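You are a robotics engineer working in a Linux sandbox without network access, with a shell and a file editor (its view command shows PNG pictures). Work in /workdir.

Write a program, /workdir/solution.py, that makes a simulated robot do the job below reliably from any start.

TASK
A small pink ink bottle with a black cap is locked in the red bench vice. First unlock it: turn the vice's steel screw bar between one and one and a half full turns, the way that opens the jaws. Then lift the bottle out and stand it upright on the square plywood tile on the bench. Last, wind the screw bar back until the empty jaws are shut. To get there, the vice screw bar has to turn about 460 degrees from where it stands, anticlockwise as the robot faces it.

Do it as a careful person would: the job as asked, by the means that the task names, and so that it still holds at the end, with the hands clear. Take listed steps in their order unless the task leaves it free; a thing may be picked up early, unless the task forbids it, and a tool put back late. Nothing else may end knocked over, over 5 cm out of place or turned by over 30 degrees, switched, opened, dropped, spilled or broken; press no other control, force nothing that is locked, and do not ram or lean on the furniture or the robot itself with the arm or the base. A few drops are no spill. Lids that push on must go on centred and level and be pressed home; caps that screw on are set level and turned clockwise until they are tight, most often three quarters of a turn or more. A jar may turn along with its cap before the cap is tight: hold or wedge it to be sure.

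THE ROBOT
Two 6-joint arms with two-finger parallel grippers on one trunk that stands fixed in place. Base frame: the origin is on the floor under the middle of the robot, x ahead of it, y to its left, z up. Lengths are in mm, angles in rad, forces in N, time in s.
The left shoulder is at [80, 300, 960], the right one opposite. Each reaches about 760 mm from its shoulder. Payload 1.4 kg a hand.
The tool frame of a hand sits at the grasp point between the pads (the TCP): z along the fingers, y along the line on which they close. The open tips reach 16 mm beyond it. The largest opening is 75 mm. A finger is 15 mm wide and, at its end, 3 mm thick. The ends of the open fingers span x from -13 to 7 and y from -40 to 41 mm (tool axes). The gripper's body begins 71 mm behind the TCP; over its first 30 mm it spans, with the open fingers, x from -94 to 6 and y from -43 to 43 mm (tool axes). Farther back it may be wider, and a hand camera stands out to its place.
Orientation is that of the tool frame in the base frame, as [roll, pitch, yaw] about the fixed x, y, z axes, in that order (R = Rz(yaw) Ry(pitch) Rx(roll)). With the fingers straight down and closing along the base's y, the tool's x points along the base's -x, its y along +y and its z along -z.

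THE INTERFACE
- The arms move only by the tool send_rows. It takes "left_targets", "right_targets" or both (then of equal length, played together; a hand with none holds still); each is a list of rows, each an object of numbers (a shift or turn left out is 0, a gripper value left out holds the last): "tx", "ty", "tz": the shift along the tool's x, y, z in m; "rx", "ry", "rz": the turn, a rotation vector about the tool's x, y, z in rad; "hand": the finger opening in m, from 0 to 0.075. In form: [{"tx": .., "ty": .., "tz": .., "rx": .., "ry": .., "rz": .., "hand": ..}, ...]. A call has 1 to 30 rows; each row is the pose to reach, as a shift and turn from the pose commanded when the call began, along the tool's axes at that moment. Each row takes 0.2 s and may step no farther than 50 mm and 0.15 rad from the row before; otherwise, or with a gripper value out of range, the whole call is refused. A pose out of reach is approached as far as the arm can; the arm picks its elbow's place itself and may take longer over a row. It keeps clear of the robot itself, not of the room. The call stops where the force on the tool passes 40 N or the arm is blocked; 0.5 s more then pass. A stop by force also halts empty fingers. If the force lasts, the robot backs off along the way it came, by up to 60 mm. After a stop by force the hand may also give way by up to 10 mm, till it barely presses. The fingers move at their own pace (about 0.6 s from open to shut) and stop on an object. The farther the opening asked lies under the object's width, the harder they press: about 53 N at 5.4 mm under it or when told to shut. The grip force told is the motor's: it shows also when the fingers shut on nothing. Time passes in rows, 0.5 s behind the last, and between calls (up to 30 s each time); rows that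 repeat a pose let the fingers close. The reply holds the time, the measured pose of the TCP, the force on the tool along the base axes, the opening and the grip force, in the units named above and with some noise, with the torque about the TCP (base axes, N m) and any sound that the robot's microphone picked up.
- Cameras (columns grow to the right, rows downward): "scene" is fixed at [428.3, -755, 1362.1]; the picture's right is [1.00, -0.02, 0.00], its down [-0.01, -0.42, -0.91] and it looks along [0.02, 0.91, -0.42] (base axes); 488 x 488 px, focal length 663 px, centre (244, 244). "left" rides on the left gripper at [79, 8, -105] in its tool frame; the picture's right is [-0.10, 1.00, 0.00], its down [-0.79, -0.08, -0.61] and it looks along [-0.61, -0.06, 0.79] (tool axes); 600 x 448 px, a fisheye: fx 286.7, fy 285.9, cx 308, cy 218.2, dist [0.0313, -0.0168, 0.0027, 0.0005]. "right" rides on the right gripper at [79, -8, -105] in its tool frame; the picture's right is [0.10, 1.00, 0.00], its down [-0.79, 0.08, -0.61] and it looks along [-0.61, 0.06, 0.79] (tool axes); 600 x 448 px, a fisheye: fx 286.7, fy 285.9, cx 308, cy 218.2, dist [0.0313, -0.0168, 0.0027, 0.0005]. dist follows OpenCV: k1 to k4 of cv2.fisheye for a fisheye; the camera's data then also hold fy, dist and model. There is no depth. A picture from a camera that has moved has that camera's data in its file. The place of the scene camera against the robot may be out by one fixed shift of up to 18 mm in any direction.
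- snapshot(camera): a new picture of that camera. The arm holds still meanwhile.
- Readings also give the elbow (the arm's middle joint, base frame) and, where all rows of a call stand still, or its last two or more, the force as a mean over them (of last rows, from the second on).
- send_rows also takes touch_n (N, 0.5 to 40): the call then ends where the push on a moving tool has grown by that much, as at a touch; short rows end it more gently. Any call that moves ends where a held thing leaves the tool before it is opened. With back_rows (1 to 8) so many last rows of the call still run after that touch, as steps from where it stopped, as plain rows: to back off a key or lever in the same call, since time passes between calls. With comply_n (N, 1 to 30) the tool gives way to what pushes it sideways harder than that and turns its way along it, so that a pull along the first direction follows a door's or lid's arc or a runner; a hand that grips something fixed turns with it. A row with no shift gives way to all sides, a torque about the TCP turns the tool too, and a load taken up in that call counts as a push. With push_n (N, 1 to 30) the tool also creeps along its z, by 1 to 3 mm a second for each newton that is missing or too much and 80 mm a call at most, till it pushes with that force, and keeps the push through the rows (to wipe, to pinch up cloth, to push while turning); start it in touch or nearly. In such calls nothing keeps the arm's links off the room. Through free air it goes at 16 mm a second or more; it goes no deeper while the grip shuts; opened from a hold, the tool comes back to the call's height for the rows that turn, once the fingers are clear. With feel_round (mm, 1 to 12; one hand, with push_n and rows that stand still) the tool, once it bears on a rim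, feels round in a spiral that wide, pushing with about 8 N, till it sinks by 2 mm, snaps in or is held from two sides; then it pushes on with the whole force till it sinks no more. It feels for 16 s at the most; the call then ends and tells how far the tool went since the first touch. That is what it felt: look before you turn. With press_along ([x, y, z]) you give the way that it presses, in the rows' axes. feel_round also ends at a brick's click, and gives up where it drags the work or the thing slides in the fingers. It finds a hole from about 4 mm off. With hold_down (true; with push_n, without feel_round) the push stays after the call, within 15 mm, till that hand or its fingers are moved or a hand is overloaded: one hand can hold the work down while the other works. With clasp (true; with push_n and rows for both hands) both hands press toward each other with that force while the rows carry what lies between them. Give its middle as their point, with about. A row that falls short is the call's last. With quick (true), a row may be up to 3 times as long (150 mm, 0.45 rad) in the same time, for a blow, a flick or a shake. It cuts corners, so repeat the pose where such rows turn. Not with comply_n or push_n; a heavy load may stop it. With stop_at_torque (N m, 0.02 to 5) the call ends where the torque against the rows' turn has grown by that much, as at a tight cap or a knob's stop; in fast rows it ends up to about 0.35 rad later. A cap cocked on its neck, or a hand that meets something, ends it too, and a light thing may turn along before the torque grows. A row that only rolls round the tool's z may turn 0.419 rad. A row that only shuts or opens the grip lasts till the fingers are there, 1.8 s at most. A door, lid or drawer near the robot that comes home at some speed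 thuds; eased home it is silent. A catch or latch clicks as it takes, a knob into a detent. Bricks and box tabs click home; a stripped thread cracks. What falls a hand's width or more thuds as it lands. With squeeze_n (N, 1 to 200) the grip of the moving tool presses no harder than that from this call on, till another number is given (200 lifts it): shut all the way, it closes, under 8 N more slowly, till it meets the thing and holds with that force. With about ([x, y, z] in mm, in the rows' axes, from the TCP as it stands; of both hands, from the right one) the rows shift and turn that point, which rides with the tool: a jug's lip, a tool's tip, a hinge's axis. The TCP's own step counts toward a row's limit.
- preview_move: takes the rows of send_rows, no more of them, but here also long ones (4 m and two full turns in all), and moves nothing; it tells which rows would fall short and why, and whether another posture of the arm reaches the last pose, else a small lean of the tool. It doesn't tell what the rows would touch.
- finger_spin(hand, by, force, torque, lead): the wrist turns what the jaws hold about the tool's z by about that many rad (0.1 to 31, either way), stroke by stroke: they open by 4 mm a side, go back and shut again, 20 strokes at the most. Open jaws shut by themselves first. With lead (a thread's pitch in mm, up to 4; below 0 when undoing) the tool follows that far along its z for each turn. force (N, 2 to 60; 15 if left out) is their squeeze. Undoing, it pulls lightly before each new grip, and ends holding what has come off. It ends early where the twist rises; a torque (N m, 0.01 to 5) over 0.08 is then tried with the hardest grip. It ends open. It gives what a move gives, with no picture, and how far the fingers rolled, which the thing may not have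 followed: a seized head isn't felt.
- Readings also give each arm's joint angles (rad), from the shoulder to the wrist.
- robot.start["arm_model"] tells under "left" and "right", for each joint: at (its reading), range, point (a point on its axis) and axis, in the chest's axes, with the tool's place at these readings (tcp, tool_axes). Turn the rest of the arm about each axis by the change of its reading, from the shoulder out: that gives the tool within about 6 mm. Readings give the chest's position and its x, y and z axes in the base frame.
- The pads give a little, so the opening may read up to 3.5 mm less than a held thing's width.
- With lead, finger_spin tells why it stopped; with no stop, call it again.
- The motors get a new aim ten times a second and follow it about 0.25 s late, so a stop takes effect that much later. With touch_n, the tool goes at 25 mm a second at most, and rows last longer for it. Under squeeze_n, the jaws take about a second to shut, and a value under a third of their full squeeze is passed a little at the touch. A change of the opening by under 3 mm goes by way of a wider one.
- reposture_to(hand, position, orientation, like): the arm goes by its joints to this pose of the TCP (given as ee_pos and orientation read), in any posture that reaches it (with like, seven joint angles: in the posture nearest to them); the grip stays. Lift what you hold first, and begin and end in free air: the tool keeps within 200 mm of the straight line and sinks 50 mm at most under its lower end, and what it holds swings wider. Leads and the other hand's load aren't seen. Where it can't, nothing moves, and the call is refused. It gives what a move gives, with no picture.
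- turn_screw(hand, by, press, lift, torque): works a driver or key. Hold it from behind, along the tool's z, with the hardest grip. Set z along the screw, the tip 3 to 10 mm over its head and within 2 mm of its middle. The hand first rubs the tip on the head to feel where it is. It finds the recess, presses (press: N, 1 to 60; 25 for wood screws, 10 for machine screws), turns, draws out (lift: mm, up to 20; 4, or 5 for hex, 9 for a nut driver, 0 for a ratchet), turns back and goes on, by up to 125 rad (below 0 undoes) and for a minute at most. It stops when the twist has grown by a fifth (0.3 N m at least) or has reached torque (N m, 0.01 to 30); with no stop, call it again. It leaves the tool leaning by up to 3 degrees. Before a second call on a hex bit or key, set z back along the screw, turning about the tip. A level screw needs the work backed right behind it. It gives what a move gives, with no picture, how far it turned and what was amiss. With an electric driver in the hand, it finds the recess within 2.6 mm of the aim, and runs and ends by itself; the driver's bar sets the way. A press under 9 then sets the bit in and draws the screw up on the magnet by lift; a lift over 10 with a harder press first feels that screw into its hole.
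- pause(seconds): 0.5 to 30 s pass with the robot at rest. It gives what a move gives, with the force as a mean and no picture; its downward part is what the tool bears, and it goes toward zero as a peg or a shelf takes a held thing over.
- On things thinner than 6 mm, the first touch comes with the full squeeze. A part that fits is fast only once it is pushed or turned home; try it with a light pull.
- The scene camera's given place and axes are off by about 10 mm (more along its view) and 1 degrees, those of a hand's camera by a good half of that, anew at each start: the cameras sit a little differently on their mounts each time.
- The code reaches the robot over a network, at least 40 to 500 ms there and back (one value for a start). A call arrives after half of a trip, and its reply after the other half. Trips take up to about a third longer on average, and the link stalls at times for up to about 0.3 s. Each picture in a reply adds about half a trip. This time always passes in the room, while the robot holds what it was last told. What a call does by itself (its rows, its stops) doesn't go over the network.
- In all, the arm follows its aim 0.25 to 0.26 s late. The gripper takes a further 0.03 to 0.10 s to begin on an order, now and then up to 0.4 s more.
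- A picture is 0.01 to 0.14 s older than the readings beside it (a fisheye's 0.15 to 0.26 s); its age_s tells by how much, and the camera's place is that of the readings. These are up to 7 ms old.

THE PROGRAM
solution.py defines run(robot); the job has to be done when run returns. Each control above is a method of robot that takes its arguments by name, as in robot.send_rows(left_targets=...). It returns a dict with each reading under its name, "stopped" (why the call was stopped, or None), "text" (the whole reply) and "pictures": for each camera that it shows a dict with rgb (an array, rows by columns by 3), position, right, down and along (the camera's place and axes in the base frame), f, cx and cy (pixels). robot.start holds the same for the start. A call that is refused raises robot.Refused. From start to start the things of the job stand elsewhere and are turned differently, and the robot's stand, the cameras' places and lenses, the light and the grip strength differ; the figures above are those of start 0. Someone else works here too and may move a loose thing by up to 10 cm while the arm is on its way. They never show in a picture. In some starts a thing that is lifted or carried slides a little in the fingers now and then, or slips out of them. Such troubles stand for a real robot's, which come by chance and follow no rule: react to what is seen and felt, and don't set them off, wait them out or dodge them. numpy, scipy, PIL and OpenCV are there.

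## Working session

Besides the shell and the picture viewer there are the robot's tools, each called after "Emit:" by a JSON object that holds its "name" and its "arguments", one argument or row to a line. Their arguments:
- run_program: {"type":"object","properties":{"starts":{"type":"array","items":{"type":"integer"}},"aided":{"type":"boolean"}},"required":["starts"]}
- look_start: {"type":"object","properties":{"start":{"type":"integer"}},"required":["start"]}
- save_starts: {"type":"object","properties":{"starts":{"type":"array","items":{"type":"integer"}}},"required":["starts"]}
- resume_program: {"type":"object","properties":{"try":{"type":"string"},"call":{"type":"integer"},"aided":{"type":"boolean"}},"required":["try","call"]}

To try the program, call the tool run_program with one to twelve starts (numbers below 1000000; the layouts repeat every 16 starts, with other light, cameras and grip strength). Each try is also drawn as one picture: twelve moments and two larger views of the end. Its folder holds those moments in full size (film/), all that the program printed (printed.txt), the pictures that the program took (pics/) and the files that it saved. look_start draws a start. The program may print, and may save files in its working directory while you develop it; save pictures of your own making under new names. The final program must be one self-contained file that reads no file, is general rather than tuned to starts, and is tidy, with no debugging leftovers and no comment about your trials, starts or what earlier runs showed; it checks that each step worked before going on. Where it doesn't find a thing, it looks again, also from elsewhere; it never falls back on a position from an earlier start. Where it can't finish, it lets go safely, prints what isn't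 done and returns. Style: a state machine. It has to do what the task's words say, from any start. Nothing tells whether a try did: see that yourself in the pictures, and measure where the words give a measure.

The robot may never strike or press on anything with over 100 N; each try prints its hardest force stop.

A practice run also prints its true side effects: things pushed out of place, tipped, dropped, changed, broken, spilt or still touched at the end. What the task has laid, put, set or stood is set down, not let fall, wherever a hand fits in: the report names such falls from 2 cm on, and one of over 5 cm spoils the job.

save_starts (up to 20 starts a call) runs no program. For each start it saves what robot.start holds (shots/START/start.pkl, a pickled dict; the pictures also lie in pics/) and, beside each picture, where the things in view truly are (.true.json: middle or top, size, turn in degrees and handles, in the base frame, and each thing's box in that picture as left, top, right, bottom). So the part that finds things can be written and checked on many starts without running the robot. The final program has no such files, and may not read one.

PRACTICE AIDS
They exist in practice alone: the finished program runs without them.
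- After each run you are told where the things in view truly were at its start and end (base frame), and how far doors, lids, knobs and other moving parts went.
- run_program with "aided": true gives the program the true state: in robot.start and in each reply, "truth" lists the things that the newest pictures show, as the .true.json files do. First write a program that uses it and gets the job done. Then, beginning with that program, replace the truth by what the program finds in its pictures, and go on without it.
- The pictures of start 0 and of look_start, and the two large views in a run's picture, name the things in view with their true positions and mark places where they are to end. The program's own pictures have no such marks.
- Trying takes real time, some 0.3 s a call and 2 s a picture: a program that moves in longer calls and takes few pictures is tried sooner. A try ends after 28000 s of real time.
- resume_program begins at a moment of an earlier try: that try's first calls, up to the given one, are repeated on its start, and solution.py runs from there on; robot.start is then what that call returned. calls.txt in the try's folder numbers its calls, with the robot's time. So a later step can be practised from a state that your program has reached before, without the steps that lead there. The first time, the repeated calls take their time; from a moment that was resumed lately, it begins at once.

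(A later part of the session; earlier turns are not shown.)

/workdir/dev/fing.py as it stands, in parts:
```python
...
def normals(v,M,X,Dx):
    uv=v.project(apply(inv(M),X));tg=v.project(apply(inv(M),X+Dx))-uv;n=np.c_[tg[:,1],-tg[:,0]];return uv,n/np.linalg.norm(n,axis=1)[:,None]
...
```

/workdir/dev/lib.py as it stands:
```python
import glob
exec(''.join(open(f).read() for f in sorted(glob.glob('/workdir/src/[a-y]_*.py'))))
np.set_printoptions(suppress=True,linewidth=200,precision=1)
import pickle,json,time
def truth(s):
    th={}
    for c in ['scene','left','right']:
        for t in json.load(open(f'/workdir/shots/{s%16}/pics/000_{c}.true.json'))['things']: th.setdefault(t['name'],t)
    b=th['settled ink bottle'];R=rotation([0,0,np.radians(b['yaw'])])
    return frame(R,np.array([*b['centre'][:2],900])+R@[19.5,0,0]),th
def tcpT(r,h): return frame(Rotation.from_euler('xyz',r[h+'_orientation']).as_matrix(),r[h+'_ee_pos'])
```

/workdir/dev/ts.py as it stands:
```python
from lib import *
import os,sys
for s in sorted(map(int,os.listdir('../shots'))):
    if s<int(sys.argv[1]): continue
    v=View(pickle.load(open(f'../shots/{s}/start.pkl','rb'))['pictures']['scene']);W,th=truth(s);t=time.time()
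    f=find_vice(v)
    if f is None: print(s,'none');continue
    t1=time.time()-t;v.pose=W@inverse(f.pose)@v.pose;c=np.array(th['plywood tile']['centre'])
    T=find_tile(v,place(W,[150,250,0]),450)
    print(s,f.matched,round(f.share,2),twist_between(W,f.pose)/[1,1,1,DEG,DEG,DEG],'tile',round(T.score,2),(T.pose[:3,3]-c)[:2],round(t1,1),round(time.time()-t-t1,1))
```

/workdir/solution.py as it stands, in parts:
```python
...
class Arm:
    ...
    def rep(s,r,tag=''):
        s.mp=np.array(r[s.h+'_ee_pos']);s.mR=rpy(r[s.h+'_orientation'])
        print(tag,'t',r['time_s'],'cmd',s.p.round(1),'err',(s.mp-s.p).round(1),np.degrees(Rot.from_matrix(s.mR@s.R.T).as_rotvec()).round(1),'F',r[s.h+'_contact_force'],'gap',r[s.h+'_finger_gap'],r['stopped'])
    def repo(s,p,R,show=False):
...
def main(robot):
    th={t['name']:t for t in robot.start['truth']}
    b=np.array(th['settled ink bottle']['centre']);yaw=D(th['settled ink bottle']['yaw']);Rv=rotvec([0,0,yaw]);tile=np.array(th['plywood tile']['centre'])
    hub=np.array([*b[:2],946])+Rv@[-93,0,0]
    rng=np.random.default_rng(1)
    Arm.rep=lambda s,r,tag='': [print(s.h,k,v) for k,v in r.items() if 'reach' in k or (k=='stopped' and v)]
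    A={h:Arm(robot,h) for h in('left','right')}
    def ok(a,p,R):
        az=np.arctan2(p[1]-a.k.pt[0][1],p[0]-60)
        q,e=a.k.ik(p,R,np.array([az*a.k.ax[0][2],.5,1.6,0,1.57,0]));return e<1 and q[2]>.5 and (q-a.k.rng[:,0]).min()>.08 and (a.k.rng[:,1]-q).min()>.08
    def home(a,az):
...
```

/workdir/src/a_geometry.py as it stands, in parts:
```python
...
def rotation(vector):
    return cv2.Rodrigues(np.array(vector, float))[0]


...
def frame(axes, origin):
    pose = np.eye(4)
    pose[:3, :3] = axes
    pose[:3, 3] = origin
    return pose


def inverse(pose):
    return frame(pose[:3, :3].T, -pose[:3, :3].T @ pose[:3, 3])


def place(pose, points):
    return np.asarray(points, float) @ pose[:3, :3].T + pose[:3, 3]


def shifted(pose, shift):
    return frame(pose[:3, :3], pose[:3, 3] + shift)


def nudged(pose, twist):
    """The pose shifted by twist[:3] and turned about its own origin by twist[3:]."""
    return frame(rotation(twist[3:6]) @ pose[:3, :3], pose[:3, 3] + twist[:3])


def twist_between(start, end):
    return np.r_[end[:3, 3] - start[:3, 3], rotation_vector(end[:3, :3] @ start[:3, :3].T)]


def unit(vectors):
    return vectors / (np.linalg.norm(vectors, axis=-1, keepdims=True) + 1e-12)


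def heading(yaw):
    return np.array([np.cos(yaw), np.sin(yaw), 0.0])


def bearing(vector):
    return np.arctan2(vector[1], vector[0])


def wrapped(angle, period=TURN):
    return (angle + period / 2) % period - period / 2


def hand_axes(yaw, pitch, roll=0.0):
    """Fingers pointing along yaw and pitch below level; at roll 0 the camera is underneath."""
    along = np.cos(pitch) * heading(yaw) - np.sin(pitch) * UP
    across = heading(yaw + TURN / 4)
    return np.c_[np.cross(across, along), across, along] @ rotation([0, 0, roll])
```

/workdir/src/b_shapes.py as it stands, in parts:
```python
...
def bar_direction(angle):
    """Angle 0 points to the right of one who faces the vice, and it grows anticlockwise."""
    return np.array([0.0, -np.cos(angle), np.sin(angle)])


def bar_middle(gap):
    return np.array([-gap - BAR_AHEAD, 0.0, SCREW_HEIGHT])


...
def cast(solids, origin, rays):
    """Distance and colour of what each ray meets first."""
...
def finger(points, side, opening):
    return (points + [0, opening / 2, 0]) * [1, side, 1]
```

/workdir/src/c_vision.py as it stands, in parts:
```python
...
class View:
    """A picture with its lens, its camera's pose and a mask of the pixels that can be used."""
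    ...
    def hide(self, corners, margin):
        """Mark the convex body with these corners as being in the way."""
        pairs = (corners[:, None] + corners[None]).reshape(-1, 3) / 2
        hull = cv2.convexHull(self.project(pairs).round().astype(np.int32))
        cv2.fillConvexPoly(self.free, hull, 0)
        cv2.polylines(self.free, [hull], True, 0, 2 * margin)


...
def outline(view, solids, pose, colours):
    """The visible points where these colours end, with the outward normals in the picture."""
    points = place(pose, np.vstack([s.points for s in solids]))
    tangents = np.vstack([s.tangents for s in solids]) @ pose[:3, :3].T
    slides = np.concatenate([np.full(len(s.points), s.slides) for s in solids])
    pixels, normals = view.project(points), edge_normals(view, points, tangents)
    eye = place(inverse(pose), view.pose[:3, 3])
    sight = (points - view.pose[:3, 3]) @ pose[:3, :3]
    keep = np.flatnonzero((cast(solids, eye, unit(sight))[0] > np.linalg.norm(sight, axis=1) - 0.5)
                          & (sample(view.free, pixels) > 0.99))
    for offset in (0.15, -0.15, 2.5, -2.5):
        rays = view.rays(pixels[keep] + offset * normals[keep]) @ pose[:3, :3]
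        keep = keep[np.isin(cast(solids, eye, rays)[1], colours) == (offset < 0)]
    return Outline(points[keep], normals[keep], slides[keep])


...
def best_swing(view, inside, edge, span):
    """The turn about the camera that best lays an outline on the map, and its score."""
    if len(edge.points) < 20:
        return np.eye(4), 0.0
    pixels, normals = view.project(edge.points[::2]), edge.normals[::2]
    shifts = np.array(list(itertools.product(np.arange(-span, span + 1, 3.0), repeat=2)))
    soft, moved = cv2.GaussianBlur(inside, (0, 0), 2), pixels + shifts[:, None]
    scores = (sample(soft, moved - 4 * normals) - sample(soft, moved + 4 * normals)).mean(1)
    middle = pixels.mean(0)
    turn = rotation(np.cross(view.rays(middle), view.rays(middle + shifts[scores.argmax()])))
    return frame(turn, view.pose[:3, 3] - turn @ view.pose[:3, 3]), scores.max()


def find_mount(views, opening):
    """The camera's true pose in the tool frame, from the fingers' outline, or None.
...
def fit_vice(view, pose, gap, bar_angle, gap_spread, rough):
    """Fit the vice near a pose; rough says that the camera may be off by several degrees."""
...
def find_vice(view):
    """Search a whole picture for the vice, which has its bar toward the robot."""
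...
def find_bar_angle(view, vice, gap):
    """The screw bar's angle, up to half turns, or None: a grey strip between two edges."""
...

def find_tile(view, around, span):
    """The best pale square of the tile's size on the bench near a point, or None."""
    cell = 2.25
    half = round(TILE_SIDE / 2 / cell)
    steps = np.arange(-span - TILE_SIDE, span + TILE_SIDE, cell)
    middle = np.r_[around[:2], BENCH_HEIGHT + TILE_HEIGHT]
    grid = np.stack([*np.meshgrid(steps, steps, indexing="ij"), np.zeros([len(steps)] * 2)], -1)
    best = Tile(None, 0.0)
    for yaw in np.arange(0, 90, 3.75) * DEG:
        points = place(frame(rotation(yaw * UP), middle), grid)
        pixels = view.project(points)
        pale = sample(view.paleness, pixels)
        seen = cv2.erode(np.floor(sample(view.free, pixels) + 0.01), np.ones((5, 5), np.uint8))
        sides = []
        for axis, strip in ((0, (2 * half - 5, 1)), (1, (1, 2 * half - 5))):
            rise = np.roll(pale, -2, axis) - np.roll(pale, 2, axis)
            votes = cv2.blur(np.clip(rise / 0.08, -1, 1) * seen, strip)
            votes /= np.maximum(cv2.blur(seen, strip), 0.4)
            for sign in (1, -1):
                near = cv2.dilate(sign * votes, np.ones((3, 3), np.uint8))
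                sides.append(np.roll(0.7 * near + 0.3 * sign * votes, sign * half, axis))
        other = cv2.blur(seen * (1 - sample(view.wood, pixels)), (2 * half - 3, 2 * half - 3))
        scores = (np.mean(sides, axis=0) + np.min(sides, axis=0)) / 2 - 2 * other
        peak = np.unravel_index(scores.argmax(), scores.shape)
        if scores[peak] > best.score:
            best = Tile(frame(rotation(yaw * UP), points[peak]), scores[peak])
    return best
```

View /workdir/dev/z.png

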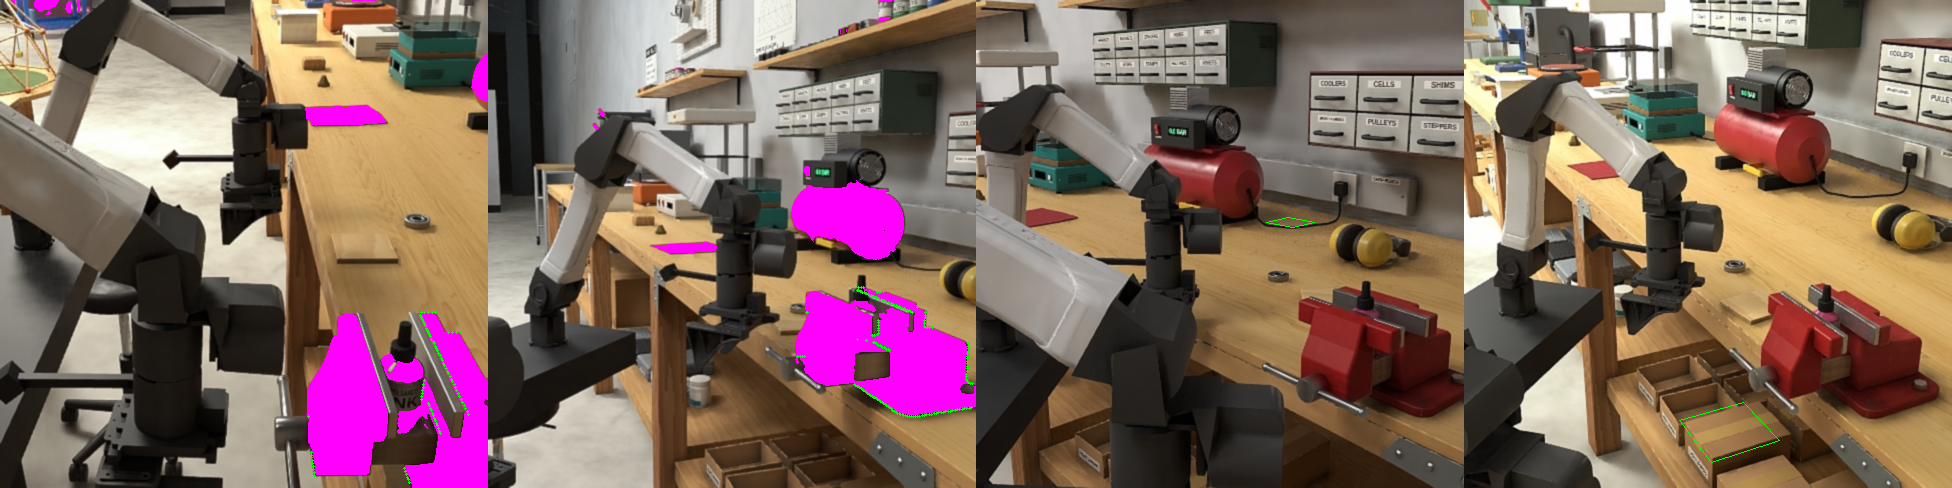

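```bash
cd /workdir/src; python3 - <<'E'
s=open('c_vision.py').read()
s=s.replace("""    for offset in (0.15, -0.15, 2.5, -2.5):
        rays = view.rays(pixels[keep] + offset * normals[keep]) @ pose[:3, :3]
        keep = keep[np.isin(cast(solids, eye, rays)[1], colours) == (offset < 0)]
""","""
    def covered(offset):
        rays = view.rays(pixels[keep] + offset * normals[keep]) @ pose[:3, :3]
        return np.isin(cast(solids, eye, rays)[1], colours)

    normals[keep[covered(0.15)]] *= -1
    for offset in (0.15, -0.15, 2.5, -2.5):
        keep = keep[covered(offset) == (offset < 0)]
""")
s=s.replace("""    shifts = np.array(list(itertools.product(np.arange(-span, span + 1, 3.0), repeat=2)))""","""    shifts = np.array(list(itertools.product(np.arange(-span, span + 1, 3.0), repeat=2)))""")
s=s.replace('''def find_tile(view, around, span):
    """The best pale square of the tile's size on the bench near a point, or None."""''','''def find_tile(view, around, span, allowed):
    """The best pale square of the tile's size near a point; allowed(points) says where."""''')
s=s.replace("""        peak = np.unravel_index""","""        scores *= allowed(points)
        peak = np.unravel_index""")
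open('c_vision.py','w').write(s)
E
cat > d_arm.py <<'E'
# ---------------------------------------------------------------- moving

class Trouble(Exception):
    """A step did not work."""


class Chain:
    """Kinematics of one arm, as its motors read."""

    def __init__(self, start, side):
        model, chest = start["arm_model"][side], np.array(start["chest position"])
        limits = np.array(model["range"])
        self.used = np.flatnonzero(limits[:, 1] > limits[:, 0])
        self.low, self.high = limits[self.used].T
        self.rest = np.array(model["at"])[self.used]
        self.points = np.array(model["point"])[self.used] + chest
        self.axes = unit(np.array(model["axis"])[self.used])
        self.tool = frame(Rotation.from_matrix(np.array(model["tool_axes"]).T).as_matrix(),
                          model["tcp"] + chest)
        self.foot = self.points[0] * [1, 1, 0]
        upper_arm, forearm = unit(np.diff(self.points[1:4], axis=0))
        self.low[2] = self.rest[2] - np.arccos(upper_arm @ forearm) + 0.2  # elbow not straight

    def forward(self, joints):
        """The tool's pose and its Jacobian."""
        motion, axes, points = np.eye(4), [], []
        for axis, point, angle in zip(self.axes, self.points, joints - self.rest):
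            axes.append(motion[:3, :3] @ axis)
            points.append(place(motion, point))
            turn = rotation(axis * angle)
            motion = motion @ frame(turn, point - turn @ point)
        pose = motion @ self.tool
        return pose, np.c_[np.cross(axes, pose[:3, 3] - points), axes].T

    def solve(self, pose):
        """Joint angles that come nearest to a pose, and whether they reach it."""
        swing = bearing(place(pose, [-44, 0, -166]) - self.foot) * self.axes[0, 2]
        joints = np.array([swing, 0.6, 1.6, 0, TURN / 4, 0])
        weights = np.array([1, 1, 1, 300, 300, 300.0])
        for _ in range(30):
            reached, jacobian = self.forward(joints)
            miss, jacobian = weights * twist_between(reached, pose), weights[:, None] * jacobian
            if np.linalg.norm(miss) < 0.3:
                return joints, True
            step = np.linalg.solve(jacobian.T @ jacobian + 50 * np.eye(6), jacobian.T @ miss)
            joints = np.clip(joints + step / max(1, 2 * np.abs(step).max()), self.low, self.high)
        return joints, False


class ArmErrors:
    """How far the hands truly lie from their readings: a Gaussian process fed by pictures.

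    It has an offset for each joint, a shift of each arm and tool, an error of the vice's
    assumed pose that both arms share, and a remainder that changes with the posture.
    """

    JOINT_SPREAD = np.array([1, 1.3, 1.3, 3, 2, 3.5]) * DEG
    LOCAL_SPREAD = np.array([1.5, 1.5, 2, 0.25 * DEG, 0.25 * DEG, 0.25 * DEG])
    NOISE = np.array([0.4, 0.4, 0.4, 0.1 * DEG, 0.1 * DEG, 0.1 * DEG])

    def __init__(self):
        self.sightings = []

    def _describe(self, chain, joints):
        pose, jacobian = chain.forward(joints)
        jacobian[:3] -= chain.forward(chain.rest)[1][:3]
        own = np.hstack([jacobian * self.JOINT_SPREAD, 3 * np.eye(6, 3),
                         np.kron(np.diag([2, 0.3 * DEG]), pose[:3, :3])])
        shared = np.c_[np.eye(6, 3) * [30, 30, 8],
                       3 * DEG * np.r_[np.cross(UP, pose[:3, 3]), UP]]
        return chain, joints, own, shared

    def _covariance(self, first, second):
        total = first[3] @ second[3].T
        if first[0] is second[0]:
            nearness = np.exp(-np.linalg.norm(first[1] - second[1]))
            total = total + first[2] @ second[2].T + nearness * np.diag(self.LOCAL_SPREAD ** 2)
        return total

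    def learn(self, chain, joints, error, noise):
        self.sightings.append((self._describe(chain, joints), error, noise))
        gram = np.block([[self._covariance(a, b) + (a is b) * (noise + np.diag(self.NOISE ** 2))
                          for b, _, _ in self.sightings] for a, _, noise in self.sightings])
        self.weights = np.linalg.solve(gram, np.concatenate([s[1] for s in self.sightings]))

    def predict(self, chain, joints):
        if not self.sightings:
            return np.zeros(6)
        here = self._describe(chain, joints)
        return np.hstack([self._covariance(here, s[0]) for s in self.sightings]) @ self.weights

    def knows(self, chain):
        return any(description[0] is chain for description, _, _ in self.sightings)


class Arm:
    """One arm and its camera. Poses given to it and told by it are true ones."""

    WIDE = 75.0

    def __init__(self, robot, side, errors):
        self.robot, self.side, self.errors = robot, side, errors
        self.chain = Chain(robot.start, side)
        self._read(robot.start)
        self.command = self.reading
        self.nominal_mount = inverse(self.reading) @ View(robot.start["pictures"][side]).pose
        self.mount = None

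    def _read(self, reply):
        def value(name):
            return np.array(reply[f"{self.side}_{name}"])

        self.reading = frame(Rotation.from_euler("xyz", value("orientation")).as_matrix(),
                             value("ee_pos"))
        self.joints = value("joint angles")[self.chain.used]
        self.opening = float(value("finger_gap"))

    @property
    def pose(self):
        return nudged(self.reading, self.errors.predict(self.chain, self.joints))

    def reading_for(self, pose):
        """What the motors read when the tool is truly at that pose."""
        reading = nudged(pose, -self.errors.predict(self.chain, self.joints))
        for _ in range(2):
            reading = nudged(pose, -self.errors.predict(self.chain, self.chain.solve(reading)[0]))
        return reading

    def margin(self, pose):
        """How far the joints stay from their ends at that pose; below 0 if out of reach."""
        joints, reached = self.chain.solve(self.reading_for(pose))
        return np.minimum(joints - self.chain.low, self.chain.high - joints).min() if reached else -1

    def _send(self, commands, opening=None, **options):
        """Play commanded poses, one a row, and tell whether all of them were played."""
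        for first in range(0, len(commands), 30):
            batch, rows = commands[first:first + 30], []
            for command in batch:
                change = twist_between(np.eye(4), inverse(self.command) @ command)
                values = np.r_[change[:3] / 1000, change[3:]].tolist()
                rows.append(dict(zip(("tx", "ty", "tz", "rx", "ry", "rz"), values)))
                if opening is not None:
                    rows[-1]["hand"] = opening / 1000
            reply = self.robot.send_rows(**{f"{self.side}_targets": rows}, **options)
            self._read(reply)
            if reply["stopped"] or any("out of reach" in name for name in reply):
                self.command = self.reading
                return False
            self.command = batch[-1]
        return True

    def follow(self, poses, **options):
        return self._send([self.reading_for(pose) for pose in poses], **options)

    def move(self, *poses, step=30.0, **options):
        """Go through the poses in straight lines, step mm a row."""
        commands = [self.command]
        for pose in poses:
            start = commands[-1]
            twist = twist_between(start, self.reading_for(pose))
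            count = int(max(np.linalg.norm(twist[:3]), 270 * np.linalg.norm(twist[3:])) / step) + 1
            commands += [nudged(start, twist * (i + 1) / count) for i in range(count)]
        return self._send(commands[1:] + commands[-1:], **options)

    def swing(self, pose, **options):
        """Go to a pose by turning all joints evenly, for long ways through free air."""
        goal = self.reading_for(pose)
        start, end = self.chain.solve(self.command)[0], self.chain.solve(goal)[0]
        for count in itertools.count(1):
            commands = [self.chain.forward(joints)[0]
                        for joints in np.linspace(start, end, count + 1)[1:]]
            steps = [twist_between(a, b) for a, b in zip([self.command] + commands, commands)]
            if count == 60 or all(np.linalg.norm(s[:3]) < 35 and np.linalg.norm(s[3:]) < 0.13
                                  for s in steps):
                return self._send(commands + commands[-1:], **options)

    def settle(self, pose, tolerance=1.5):
        """Make up for what friction and sag leave between the tool and a pose."""
        for _ in range(4):
            miss = pose[:3, 3] - self.pose[:3, 3]
            if not tolerance < np.linalg.norm(miss) < 20:
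                break
            self._send([shifted(self.command, miss)] * 2)
        return np.linalg.norm(pose[:3, 3] - self.pose[:3, 3])

    def grip(self, opening, **options):
        self._send([self.command] * 5, opening, **options)

    def look(self):
        """A new picture, with the hand itself masked."""
        view = View(self.robot.snapshot(camera=self.side)["pictures"][self.side])
        self.reading = view.pose @ inverse(self.nominal_mount)
        view.pose = self.mount
        for side in (1, -1):
            view.hide(finger(np.vstack([FINGER_OUTLINE, FINGER_ROOT]), side, self.opening), 5)
        width = max(45, self.opening / 2 + 28)
        view.hide(np.array(list(itertools.product((-90, 7), (-width, width), (-100, -55)))), 5)
        view.pose = self.pose @ self.mount
        return view

    def look_at_fingers(self):
        view = View(self.robot.snapshot(camera=self.side)["pictures"][self.side])
        view.pose = self.nominal_mount
        return view

    def learn(self, camera, covariance):
        """Take in where the camera truly is; covariance is that of a twist about the camera."""
        tool = camera @ inverse(self.mount)
        lever = np.eye(6)
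        lever[:3, 3:] = np.cross(np.eye(3), tool[:3, 3] - camera[:3, 3]).T
        self.errors.learn(self.chain, self.joints, twist_between(self.reading, tool),
                          lever @ covariance @ lever.T)


E
cd ../dev; sed -i 's/,450)/,450,lambda P:(place(inverse(W),P)[...,0]>0)\&(np.hypot(P[...,0]-60,np.abs(P[...,1])-300)<920))/' ts.py; export OMP_NUM_THREADS=1; python3 ts.py 0
```

```text
0 235 0.76 [19.6  1.7 16.9 -0.1  0.  -0.3] tile 0.83 [-3.2  2.1] 1.6 0.5
1 316 0.81 [ 15.6 -20.8  10.2  -0.1  -0.3  -0.7] tile 0.86 [-66.4 599. ] 1.5 0.5
2 406 0.88 [-44.1   2.2  -0.6   0.2  -0.5  -3.6] tile 0.84 [-2.3 11.9] 1.3 0.5
3 393 0.84 [ 9.  -4.  -1.6  0.3  0.5 -1.4] tile 0.82 [-8.2 14. ] 1.2 0.5
4 396 0.86 [-17.    4.8  -4.3  -1.1  -0.1   1.2] tile 0.65 [243.3 550.2] 1.6 0.5
5 406 0.87 [ -2.  -43.1   7.5  -1.3   0.3   1.1] tile 0.95 [4.2 2.6] 1.1 0.4
6 359 0.77 [-7.5 37.6 -3.2  0.4  0.9 -2.4] tile 0.99 [-15.3   5.6] 1.2 0.5
7 333 0.74 [-12.8  17.5  14.    0.8   0.4   0.2] tile 0.66 [-419.   382.2] 1.6 0.5
8 483 0.95 [ 14.8 -30.   43.3  -1.3  -0.8  -0.1] tile 0.97 [-1.7  3.5] 1.9 0.5
9 426 0.92 [ 7.1 -5.2 -1.1 -0.8 -0.6  1.4] tile 1.0 [ 3.9 -0.4] 1.2 0.5
10 483 0.94 [ -6.8  -1.3 -17.8   0.6   0.3  -1.6] tile 0.92 [-6.4 -0.5] 1.5 0.5
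11 430 0.93 [ 11.6 -26.4  17.2  -1.    0.3   1.4] tile 1.0 [4.2 2.7] 1.5 0.5
12 422 0.83 [-14.2  -8.7   4.    0.4   0.1   0.7] tile 0.99 [0.6 9.2] 2.0 0.5
13 366 0.84 [26.4 -0.9  6.6 -0.  -0.2  0. ] tile 0.88 [-1.9  2.4] 1.2 0.5
14 408 0.88 [  2.1 -34.5  -5.3  -0.8  -0.6   1.2] tile 0.99 [-0.2  2. ] 1.2 0.5
15 443 0.92 [15.8 -1.2 20.5  0.  -1.2 -0. ] tile 0.94 [-0.9 -5.3] 1.6 0.5
16 288 0.84 [-16.8   2.8   6.6  -0.4   0.1   0.1] tile 0.85 [-1.2 12. ] 1.3 0.5
17 412 0.9 [-15.1  20.6   9.9  -0.1   0.1   0.5] tile 0.82 [-0.3  0.6] 1.6 0.5
18 410 0.87 [-10.5 -18.5   7.8  -0.8   0.3   1.4] tile 0.8 [8.9 9.6] 1.3 0.5
19 442 0.97 [-5.5 -4.8 14.  -0.5 -0.7  0.3] tile 0.81 [0.4 6.3] 2.1 0.5
```

```bash
cd /workdir/src; cat > z_job.py <<'E'
CRANK_RADIUS = 60.0
CRANK_POINT = np.array([-4.7, 0.0, -1.0])
class Job:
    def __init__(self, robot):
        self.robot = robot
        self.errors = ArmErrors()
        self.arms = [Arm(robot, side, self.errors) for side in ("left", "right")]
        self.gap, self.bar_angle = CLAMPED_GAP, 0.0

    def stance(self, arm, yaw):
        return frame(hand_axes(yaw, 58 * DEG), arm.chain.foot + 310 * heading(yaw) + 1130 * UP)
    def park(self, arm):
        arm.swing(self.stance(arm, np.sign(arm.chain.foot[1]) * 20 * DEG), opening=75)

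    def vantage(self, arm, target, back=230, height=210):
        yaw = bearing(target - arm.chain.foot)
        for back in np.arange(back, 900, 25):
            axes = hand_axes(yaw, np.arctan2(height, back) + 20 * DEG)
            pose = frame(axes, target - back * heading(yaw) + height * UP - axes @ arm.nominal_mount[:3, 3])
            if arm.margin(pose) > 0.1: return pose

    def sight(self, arm, spread=0.3):
        view = arm.look()
        fit = fit_vice(view, self.vice, self.gap, self.bar_angle, spread, not self.errors.knows(arm.chain))
        camera = self.vice @ inverse(fit.pose) @ view.pose
        print(' sight', arm.side, fit.matched, round(fit.share, 2), 'gap', round(fit.gap, 1), round(self.gap, 1), (twist_between(arm.pose, camera @ inverse(arm.mount)) / [1, 1, 1, DEG, DEG, DEG]).round(1))
        if fit.matched > 120 and fit.share > 0.6:
            arm.learn(camera, 4 * fit.covariance[:6, :6])
            view.pose = camera
        return view, fit

    def measure(self, arm):
        arm.swing(self.vantage(arm, place(self.vice, [-45, 0, 70])), opening=75)
        view, fit = self.sight(arm, 4)
        a = find_bar_angle(view, self.vice, fit.gap)
        print('measure', fit.gap, None if a is None else a / DEG)

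    def crank_pose(self, axes, angle, gap, out=0.0):
        point = place(self.vice, bar_middle(gap + out) + CRANK_RADIUS * bar_direction(angle))
        return frame(axes, point - axes @ CRANK_POINT)

    def crank_axes(self, arm):
        best = []
        for pitch, side in itertools.product((8, 16, 22, 28), (1, -1)):
            axes = self.vice[:3, :3] @ hand_axes(-side * 17 * DEG, pitch * DEG, side * 90 * DEG)
            m = min(arm.margin(self.crank_pose(axes, a * DEG, g)) for a in range(0, 360, 45) for g in (0, 50))
            print(pitch, side, round(m, 2), end='; ')
            best.append((min(m, 0.3) - pitch / 500, axes))
        return max(best, key=lambda b: b[0])[1]

    def rep(self, arm, ang, gap):
        p = place(inverse(self.vice) @ arm.pose, CRANK_POINT) - bar_middle(gap)
        r = self.robot.last
        print(' at', round(ang / DEG), 'lag', round(wrapped(np.arctan2(p[2], -p[1]) - ang) / DEG, 1), 'r', round(np.hypot(p[1], p[2]), 1), 'ax', round(p[0], 1), r[arm.side + '_contact_force'], r['stopped'], r['time_s'])

    def run(self):
        for arm in self.arms:
            arm.move(self.stance(arm, bearing(arm.reading[:3, 3] - arm.chain.foot)))
            views = [arm.look_at_fingers()]
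            self.park(arm)
            arm.mount = find_mount(views + [arm.look_at_fingers()], 75)
            print('mount', twist_between(arm.nominal_mount, arm.mount).round(3))
        fit = find_vice(View(self.robot.start["pictures"]["scene"]))
        self.vice = frame(rotation(bearing(fit.pose[:3, 0]) * UP), [*fit.pose[:2, 3], BENCH_HEIGHT])
        arm = self.arms[1]
        self.measure(arm); self.measure(arm)
        axes = self.crank_axes(arm)
        a = 120 * DEG
        arm.swing(self.crank_pose(axes, a, self.gap, 50), opening=0); self.sight(arm)
        arm.move(self.crank_pose(axes, a, self.gap), step=12); self.rep(arm, a, self.gap); self.sight(arm)
        g = lambda a: 39 + max(0, a + 15 * DEG - np.pi) / TURN * 6
        for end in (200, 250, 300, 360, 450, 540, 622):
            A = np.linspace(a, end * DEG, int((end - a / DEG) / 12) + 2)[1:]; a = A[-1]
            arm.follow([self.crank_pose(axes, x, g(x)) for x in A]); self.gap = g(a); self.bar_angle = a + 15 * DEG
            self.rep(arm, a, self.gap); self.sight(arm)
        arm.move(self.crank_pose(axes, a - 25 * DEG, self.gap), self.crank_pose(axes, a - 25 * DEG, self.gap, 45), self.crank_pose(axes, 90 * DEG, self.gap, 50), step=15)
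        self.measure(arm)
        self.rep(arm, a, self.gap)
        cap = place(self.vice, [-19.5, 0, SLIDE_TOP + COLLAR_HEIGHT])
        th = {t['name']: t for t in self.robot.start['truth']}
        tile = np.array(th['plywood tile']['centre']); b = th['settled ink bottle']
        tile = place(self.vice, rotation(-b['yaw'] * DEG * UP) @ (tile - [*b['centre'][:2], 895]) - [19.5, 0, 0])
        ok = lambda P: place(inverse(self.vice), P)[..., 0] > 0
        h = min(self.arms, key=lambda x: max(np.linalg.norm((p - x.chain.foot)[:2]) for p in (cap, tile)))
        if h is not arm: self.park(arm); self.measure(h)
        h.swing(self.vantage(h, tile, 200, 260)); view, _ = self.sight(h); T = find_tile(view, tile, 150, ok); print('tile', T.score, T.pose[:3, 3] - tile)
        ax = hand_axes(bearing(cap - h.chain.foot), 24 * DEG); G = frame(ax, cap - ax @ [0, 0, 4]); back = -heading(bearing(cap - h.chain.foot))
        h.swing(shifted(G, 60 * back + 110 * UP)); self.sight(h)
        h.move(shifted(G, 25 * back + 60 * UP), opening=50); self.sight(h)
        h.move(shifted(G, 5 * UP), step=15); print(h.settle(G)); self.sight(h); print(h.settle(G))
        h.grip(0); print('opening', h.opening); h.look()
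        h.move(shifted(G, 82 * UP), step=15); print('opening', h.opening, self.robot.last['stopped']); self.sight(h)
        ax = hand_axes(bearing(tile - h.chain.foot), 22 * DEG); P = frame(ax, tile + COLLAR_HEIGHT * UP - ax @ [0, 0, 4]); back = -heading(bearing(tile - h.chain.foot))
        h.swing(shifted(P, 120 * back + 130 * UP)); h.look()
        h.move(shifted(P, 90 * back + 60 * UP)); h.look()
        h.move(shifted(P, 18 * UP), step=20); h.look()
        for dz in range(9, -13, -3):
            h.move(shifted(P, dz * UP)); print(dz, (h.pose[:3, 3] - P[:3, 3]).round(1), self.robot.last[h.side + '_contact_force'], h.opening, self.robot.last['stopped'])
        h.look(); h.move(P); h.grip(45); h.look()
        h.move(shifted(P, 45 * back + 25 * UP), step=15); h.look()
        h.move(shifted(P, 100 * back + 100 * UP), opening=75); h.swing(self.vantage(h, tile + 30 * UP, 200, 200)); h.look()
        if h is not arm: self.park(h)
        self.measure(arm)
        a = self.bar_angle + 50 * DEG - np.pi; b0 = self.bar_angle - np.pi; g0 = self.gap
        g = lambda a: max(0, g0 + min(0, a - 15 * DEG - b0) / TURN * 6)
        arm.swing(self.crank_pose(axes, a, self.gap, 50), opening=0); self.sight(arm)
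        arm.move(self.crank_pose(axes, a, self.gap), step=12)
        for end in list(range(-300, -2200, -450)) + list(range(-2290, -2371, -10)):
            A = np.linspace(a, end * DEG, int((a / DEG - end) / 15.1) + 2)[1:]; a = A[-1]
            done = arm.follow([self.crank_pose(axes, x, g(x)) for x in A]); self.gap = g(a); self.bar_angle = a - 15 * DEG
            self.rep(arm, a, self.gap)
            if end > -2300: self.sight(arm, 3)
            if not done: break
        a = -2300 * DEG; self.bar_angle = 0
        arm.move(self.crank_pose(axes, a, self.gap), self.crank_pose(axes, a, self.gap, 45), self.crank_pose(axes, 90 * DEG, self.gap, 50), step=15)
        self.measure(arm)

def run(robot):
    Job(robot).run()
E
cat > ../dev/wrap.py <<'E'


# ---- development only: record every call
import pickle as _pickle
class _Recorder:
    def __init__(self, robot):
        self._robot = robot; self.start = self.last = robot.start; self.Refused = robot.Refused
        self.log = [('start', {}, robot.start)]
    def __getattr__(self, name):
        def call(**k):
            r = getattr(self._robot, name)(**k); self.log.append((name, k, r))
            if 'time_s' in r: self.last = r
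            odd = {a: b for a, b in r.items() if not a.startswith(('left_', 'right_', 'chest')) and 'allow a turn' not in a and a not in ('text', 'truth', 'pictures', 'time_s', 'taken') and b}
            if odd: print(f'  [{len(self.log) - 1}]', str(odd)[:220])
            elif name == 'snapshot': print(f'[{len(self.log) - 1}]', end='')
            return r
        return call
_run = run
def run(robot):
    np.set_printoptions(suppress=True, linewidth=200, precision=2)
    r = _Recorder(robot)
    try: _run(r)
    finally: _pickle.dump(r.log, open('log.pkl', 'wb')); print(' ' * 3000)
E
cat > ../dev/build.sh <<'E'
cd /workdir; cat src/[a-z]_*.py > solution.py; [ "$1" = final ] || cat dev/wrap.py $2 >> solution.py; python3 -m py_compile solution.py
E
sh ../dev/build.sh
```

```text
(no output)
```

Emit:
{"name": "run_program", "arguments": {
  "starts": [9,1],
  "aided": true
}}

```text
start 9: the program crashed; ended at 40 s after 29 calls; force stops 1, the hardest at 44 N; side effects: bench vice screw is still touched; picture: runs/005_start9/film.png
truly, at the start (base frame, mm): vice screw bar middle [462.0, -300.0, 946.0], turned to 2340.0 degrees (shut 0.0, open 200.0); settled ink bottle middle [553.0, -300.0, 1010.0], turned 0.0 degrees; plywood tile middle [706.0, -117.0, 904.0], turned -31.0 degrees; vice jaw middle [537.0, -300.0, 970.0], slid to 39.0 (shut 0.0, open 80.0); new ball bearing middle [716.0, 182.0, 906.0], turned -90.0 degrees
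truly, at the end (base frame, mm): vice screw bar middle [458.0, -300.0, 946.0], turned to 2587.3 degrees (shut 0.0, open 200.0); settled ink bottle middle [549.0, -300.0, 1010.0], turned 0.0 degrees; plywood tile middle [706.0, -117.0, 904.0], turned -31.0 degrees; vice jaw middle [532.0, -300.0, 970.0], slid to 43.1 (shut 0.0, open 80.0)
truly, parts that move: vice screw bar turns from 0 (shut) to 200 (open) degrees: 2340 at the start, 2340 to 2587.3 on the way, 2587.3 at the end; vice jaw slides from 0 (shut) to 80 (open) mm: 39 at the start, 39 to 43.1 on the way, 43.1 at the end
                                                                                                                                                                                                                                                                                                                                                                                                                                                                                                                                                                                                                                                                                                                                                                                                                                                                                                                                                                                                                                                                                                                                                                                                                                                        
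Traceback (most recent call last):
  File "solution.py", line 853, in run
    try: _run(r)
         ~~~~^^^
  File "solution.py", line 831, in run
    Job(robot).run()
    ~~~~~~~~~~~~~~^^
  File "solution.py", line 786, in run
    arm.follow([self.crank_pose(axes, x, g(x)) for x in A]); self.gap = g(a); self.bar_angle = a + 15 * DEG
    ~~~~~~~~~~^^^^^^^^^^^^^^^^^^^^^^^^^^^^^^^^^^^^^^^^^^^^^
  File "solution.py", line 651, in follow
    return self._send([self.reading_for(pose) for pose in poses], **options)
           ~~~~~~~~~~^^^^^^^^^^^^^^^^^^^^^^^^^^^^^^^^^^^^^^^^^^^^^^^^^^^^^^^
  File "solution.py", line 642, in _send
    reply = self.robot.send_rows(**{f"{self.side}_targets": rows}, **options)
  File "solution.py", line 842, in call
    r = getattr(self._robot, name)(**k); self.log.append((name, k, r))
Refused: row 1 steps farther than a row can; nothing moved

start 1: the program ran to its end; ended at 173 s after 93 calls; force stops 1, the hardest at 40 N; side effects: none; picture: runs/005_start1/film.png
truly, at the start (base frame, mm): vice screw bar middle [574.0, 8.0, 946.0], turned to 2340.0 degrees (shut 0.0, open 200.0); settled ink bottle middle [638.0, 73.0, 1010.0], turned 45.0 degrees; plywood tile middle [619.0, 448.0, 904.0], turned -180.0 degrees; new ball bearing middle [531.0, 573.0, 906.0], turned -45.0 degrees; vice jaw middle [627.0, 61.0, 970.0], slid to 39.0 (shut 0.0, open 80.0)
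truly, at the end (base frame, mm): vice screw bar middle [574.0, 8.0, 946.0], turned to 2351.5 degrees (shut 0.0, open 200.0); settled ink bottle middle [610.0, 438.0, 956.0], turned 95.0 degrees; plywood tile middle [620.0, 448.0, 904.0], turned -180.0 degrees; vice jaw middle [627.0, 61.0, 970.0], slid to 39.2 (shut 0.0, open 80.0); new ball bearing middle [531.0, 573.0, 906.0], turned -45.0 degrees
truly, parts that move: vice screw bar turns from 0 (shut) to 200 (open) degrees: 2340 at the start, 2340 to 2625.3 on the way, 2351.5 at the end; vice jaw slides from 0 (shut) to 80 (open) mm: 39 at the start, 39 to 43.8 on the way, 39.2 at the end
```

```bash
cd /workdir; ls; ls runs dev src; wc -l src/*; cat runs/005_start9/printed.txt | head -120
```

```text
__pycache__
dev
pics
runs
shots
solution.py
src
start0
dev:
P.pkl
build.sh
calib.py
cam.py
data.py
err1.py
err2.py
err3.py
fing.py
fing2.py
kin.py
lib.py
list.py
m0.png
m12.png
m18.png
m6.png
mounts.pkl
p1.py
p2.py
probe_head.py
sheet.py
t1.py
ts.py
vm.py
wrap.py
z.png
z1.py
zoom.py

runs:
003_start0
004_start0
004_start17
004_start3
004_start4
004_start5
004_start8
005_start1
005_start9

src:
a_geometry.py
b_shapes.py
c_vision.py
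d_arm.py
z_job.py
   83 src/a_geometry.py
  124 src/b_shapes.py
  291 src/c_vision.py
  214 src/d_arm.py
  119 src/z_job.py
  831 total
[2][4]mount [-3.4   1.97  8.77  0.01 -0.   -0.  ]
[6][8]mount [ 0.05 -0.79 -3.45 -0.   -0.    0.  ]
[10] sight right 237 0.83 gap 40.7 39.0 [ 2.8  3.1 -6.6  0.9  2.6  1.4]
measure 40.65575561204343 1.6922934437194286
[12] sight right 256 0.78 gap 40.0 39.0 [ 0.  -0.2  0.4  0.   0.3  0. ]
measure 39.989315746520006 176.05342823409026
8 1 -1; 8 -1 -1; 16 1 0.12; 16 -1 0.11; 22 1 0.23; 22 -1 0.23; 28 1 0.17; 28 -1 0.22; [14] sight right 158 0.7 gap 39.0 39.0 [  9.9   6.2 -15.1  -0.8  -5.9  -3.3]
 at 120 lag 0.5 r 60.5 ax -1.3 [-2.5, 0.7, -1.5] None 23.5
[16] sight right 155 0.67 gap 39.0 39.0 [-0.3  1.7  3.5  0.1  4.4  0.8]
 at 200 lag -19.0 r 59.8 ax 5.2 [2.2, 0.4, 4.8] None 26.2
[18] sight right 57 0.56 gap 39.6 39.6 [-1.9 -0.4  1.6  0.1  1.1  0.7]
 at 250 lag -25.7 r 52.9 ax 5.8 [1.4, 3.1, 1.5] None 28.5
[20] sight right 38 0.36 gap 40.4 40.4 [-2.8  5.8  3.8  1.2  2.1 -0.7]
 at 300 lag -19.8 r 50.5 ax -1.1 [-0.6, 3.8, -3.2] None 30.8
[22] sight right 146 0.62 gap 41.2 41.2 [-5.   1.1  3.9  0.6  2.7  1.7]
 at 360 lag -26.7 r 51.4 ax -9.6 [-0.3, 1.6, -4.5] None 33.2
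[24] sight right 242 0.65 gap 42.3 42.2 [-3.2 -2.4  1.4  0.5  1.4  0.7]
 at 450 lag -45.4 r 40.5 ax -13.4 [-6.6, -7.4, -4.2] None 36.1
[26] sight right 243 0.81 gap 43.7 43.8 [-1.8 -3.6 -0.1 -0.5  1.5 -0.8]
  [27] {'stopped': 'stopped in row 8 (right hand): the force on the tool passed its limit at 44 N (the readings are from after the stop); the commanded pose is now the measured one', 'stops so far': '1, the hardest at 44 N', 's
 at 540 lag -140.8 r 37.0 ax -21.2 [-3.2, -1.5, 2.2] stopped in row 8 (right hand): the force on the tool passed its limit at 44 N (the readings are from after the stop); the commanded pose is now the measured one 39.0
[28] sight right 306 0.79 gap 45.3 45.2 [-2.7 -4.6 -0.7 -1.2  0.5 -0.5]
                                                                                                                                                                                                                                                                                                                                                                                                                                                                                                                                                                                                                                                                                                                                                                                                                                                                                                                                                                                                                                                                                                                                                                                                                                                                                                                                                                                                                                                                                                                                                                                                                                                                                                                                          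                                                                                                                                                                                                                                                                                                                                                                                                                                                                                                                                                                                                                                                                                                                                                                                                                                                                                                                                                                                                                                                                                                                                                                                                                                                                                                                                                                              
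Traceback (most recent call last):
  File "solution.py", line 853, in run
    try: _run(r)
         ~~~~^^^
  File "solution.py", line 831, in run
    Job(robot).run()
    ~~~~~~~~~~~~~~^^
  File "solution.py", line 786, in run
    arm.follow([self.crank_pose(axes, x, g(x)) for x in A]); self.gap = g(a); self.bar_angle = a + 15 * DEG
    ~~~~~~~~~~^^^^^^^^^^^^^^^^^^^^^^^^^^^^^^^^^^^^^^^^^^^^^
  File "solution.py", line 651, in follow
    return self._send([self.reading_for(pose) for pose in poses], **options)
           ~~~~~~~~~~^^^^^^^^^^^^^^^^^^^^^^^^^^^^^^^^^^^^^^^^^^^^^^^^^^^^^^^
  File "solution.py", line 642, in _send
    reply = self.robot.send_rows(**{f"{self.side}_targets": rows}, **options)
  File "solution.py", line 842, in call
    r = getattr(self._robot, name)(**k); self.log.append((name, k, r))
Refused: row 1 steps farther than a row can; nothing moved
```

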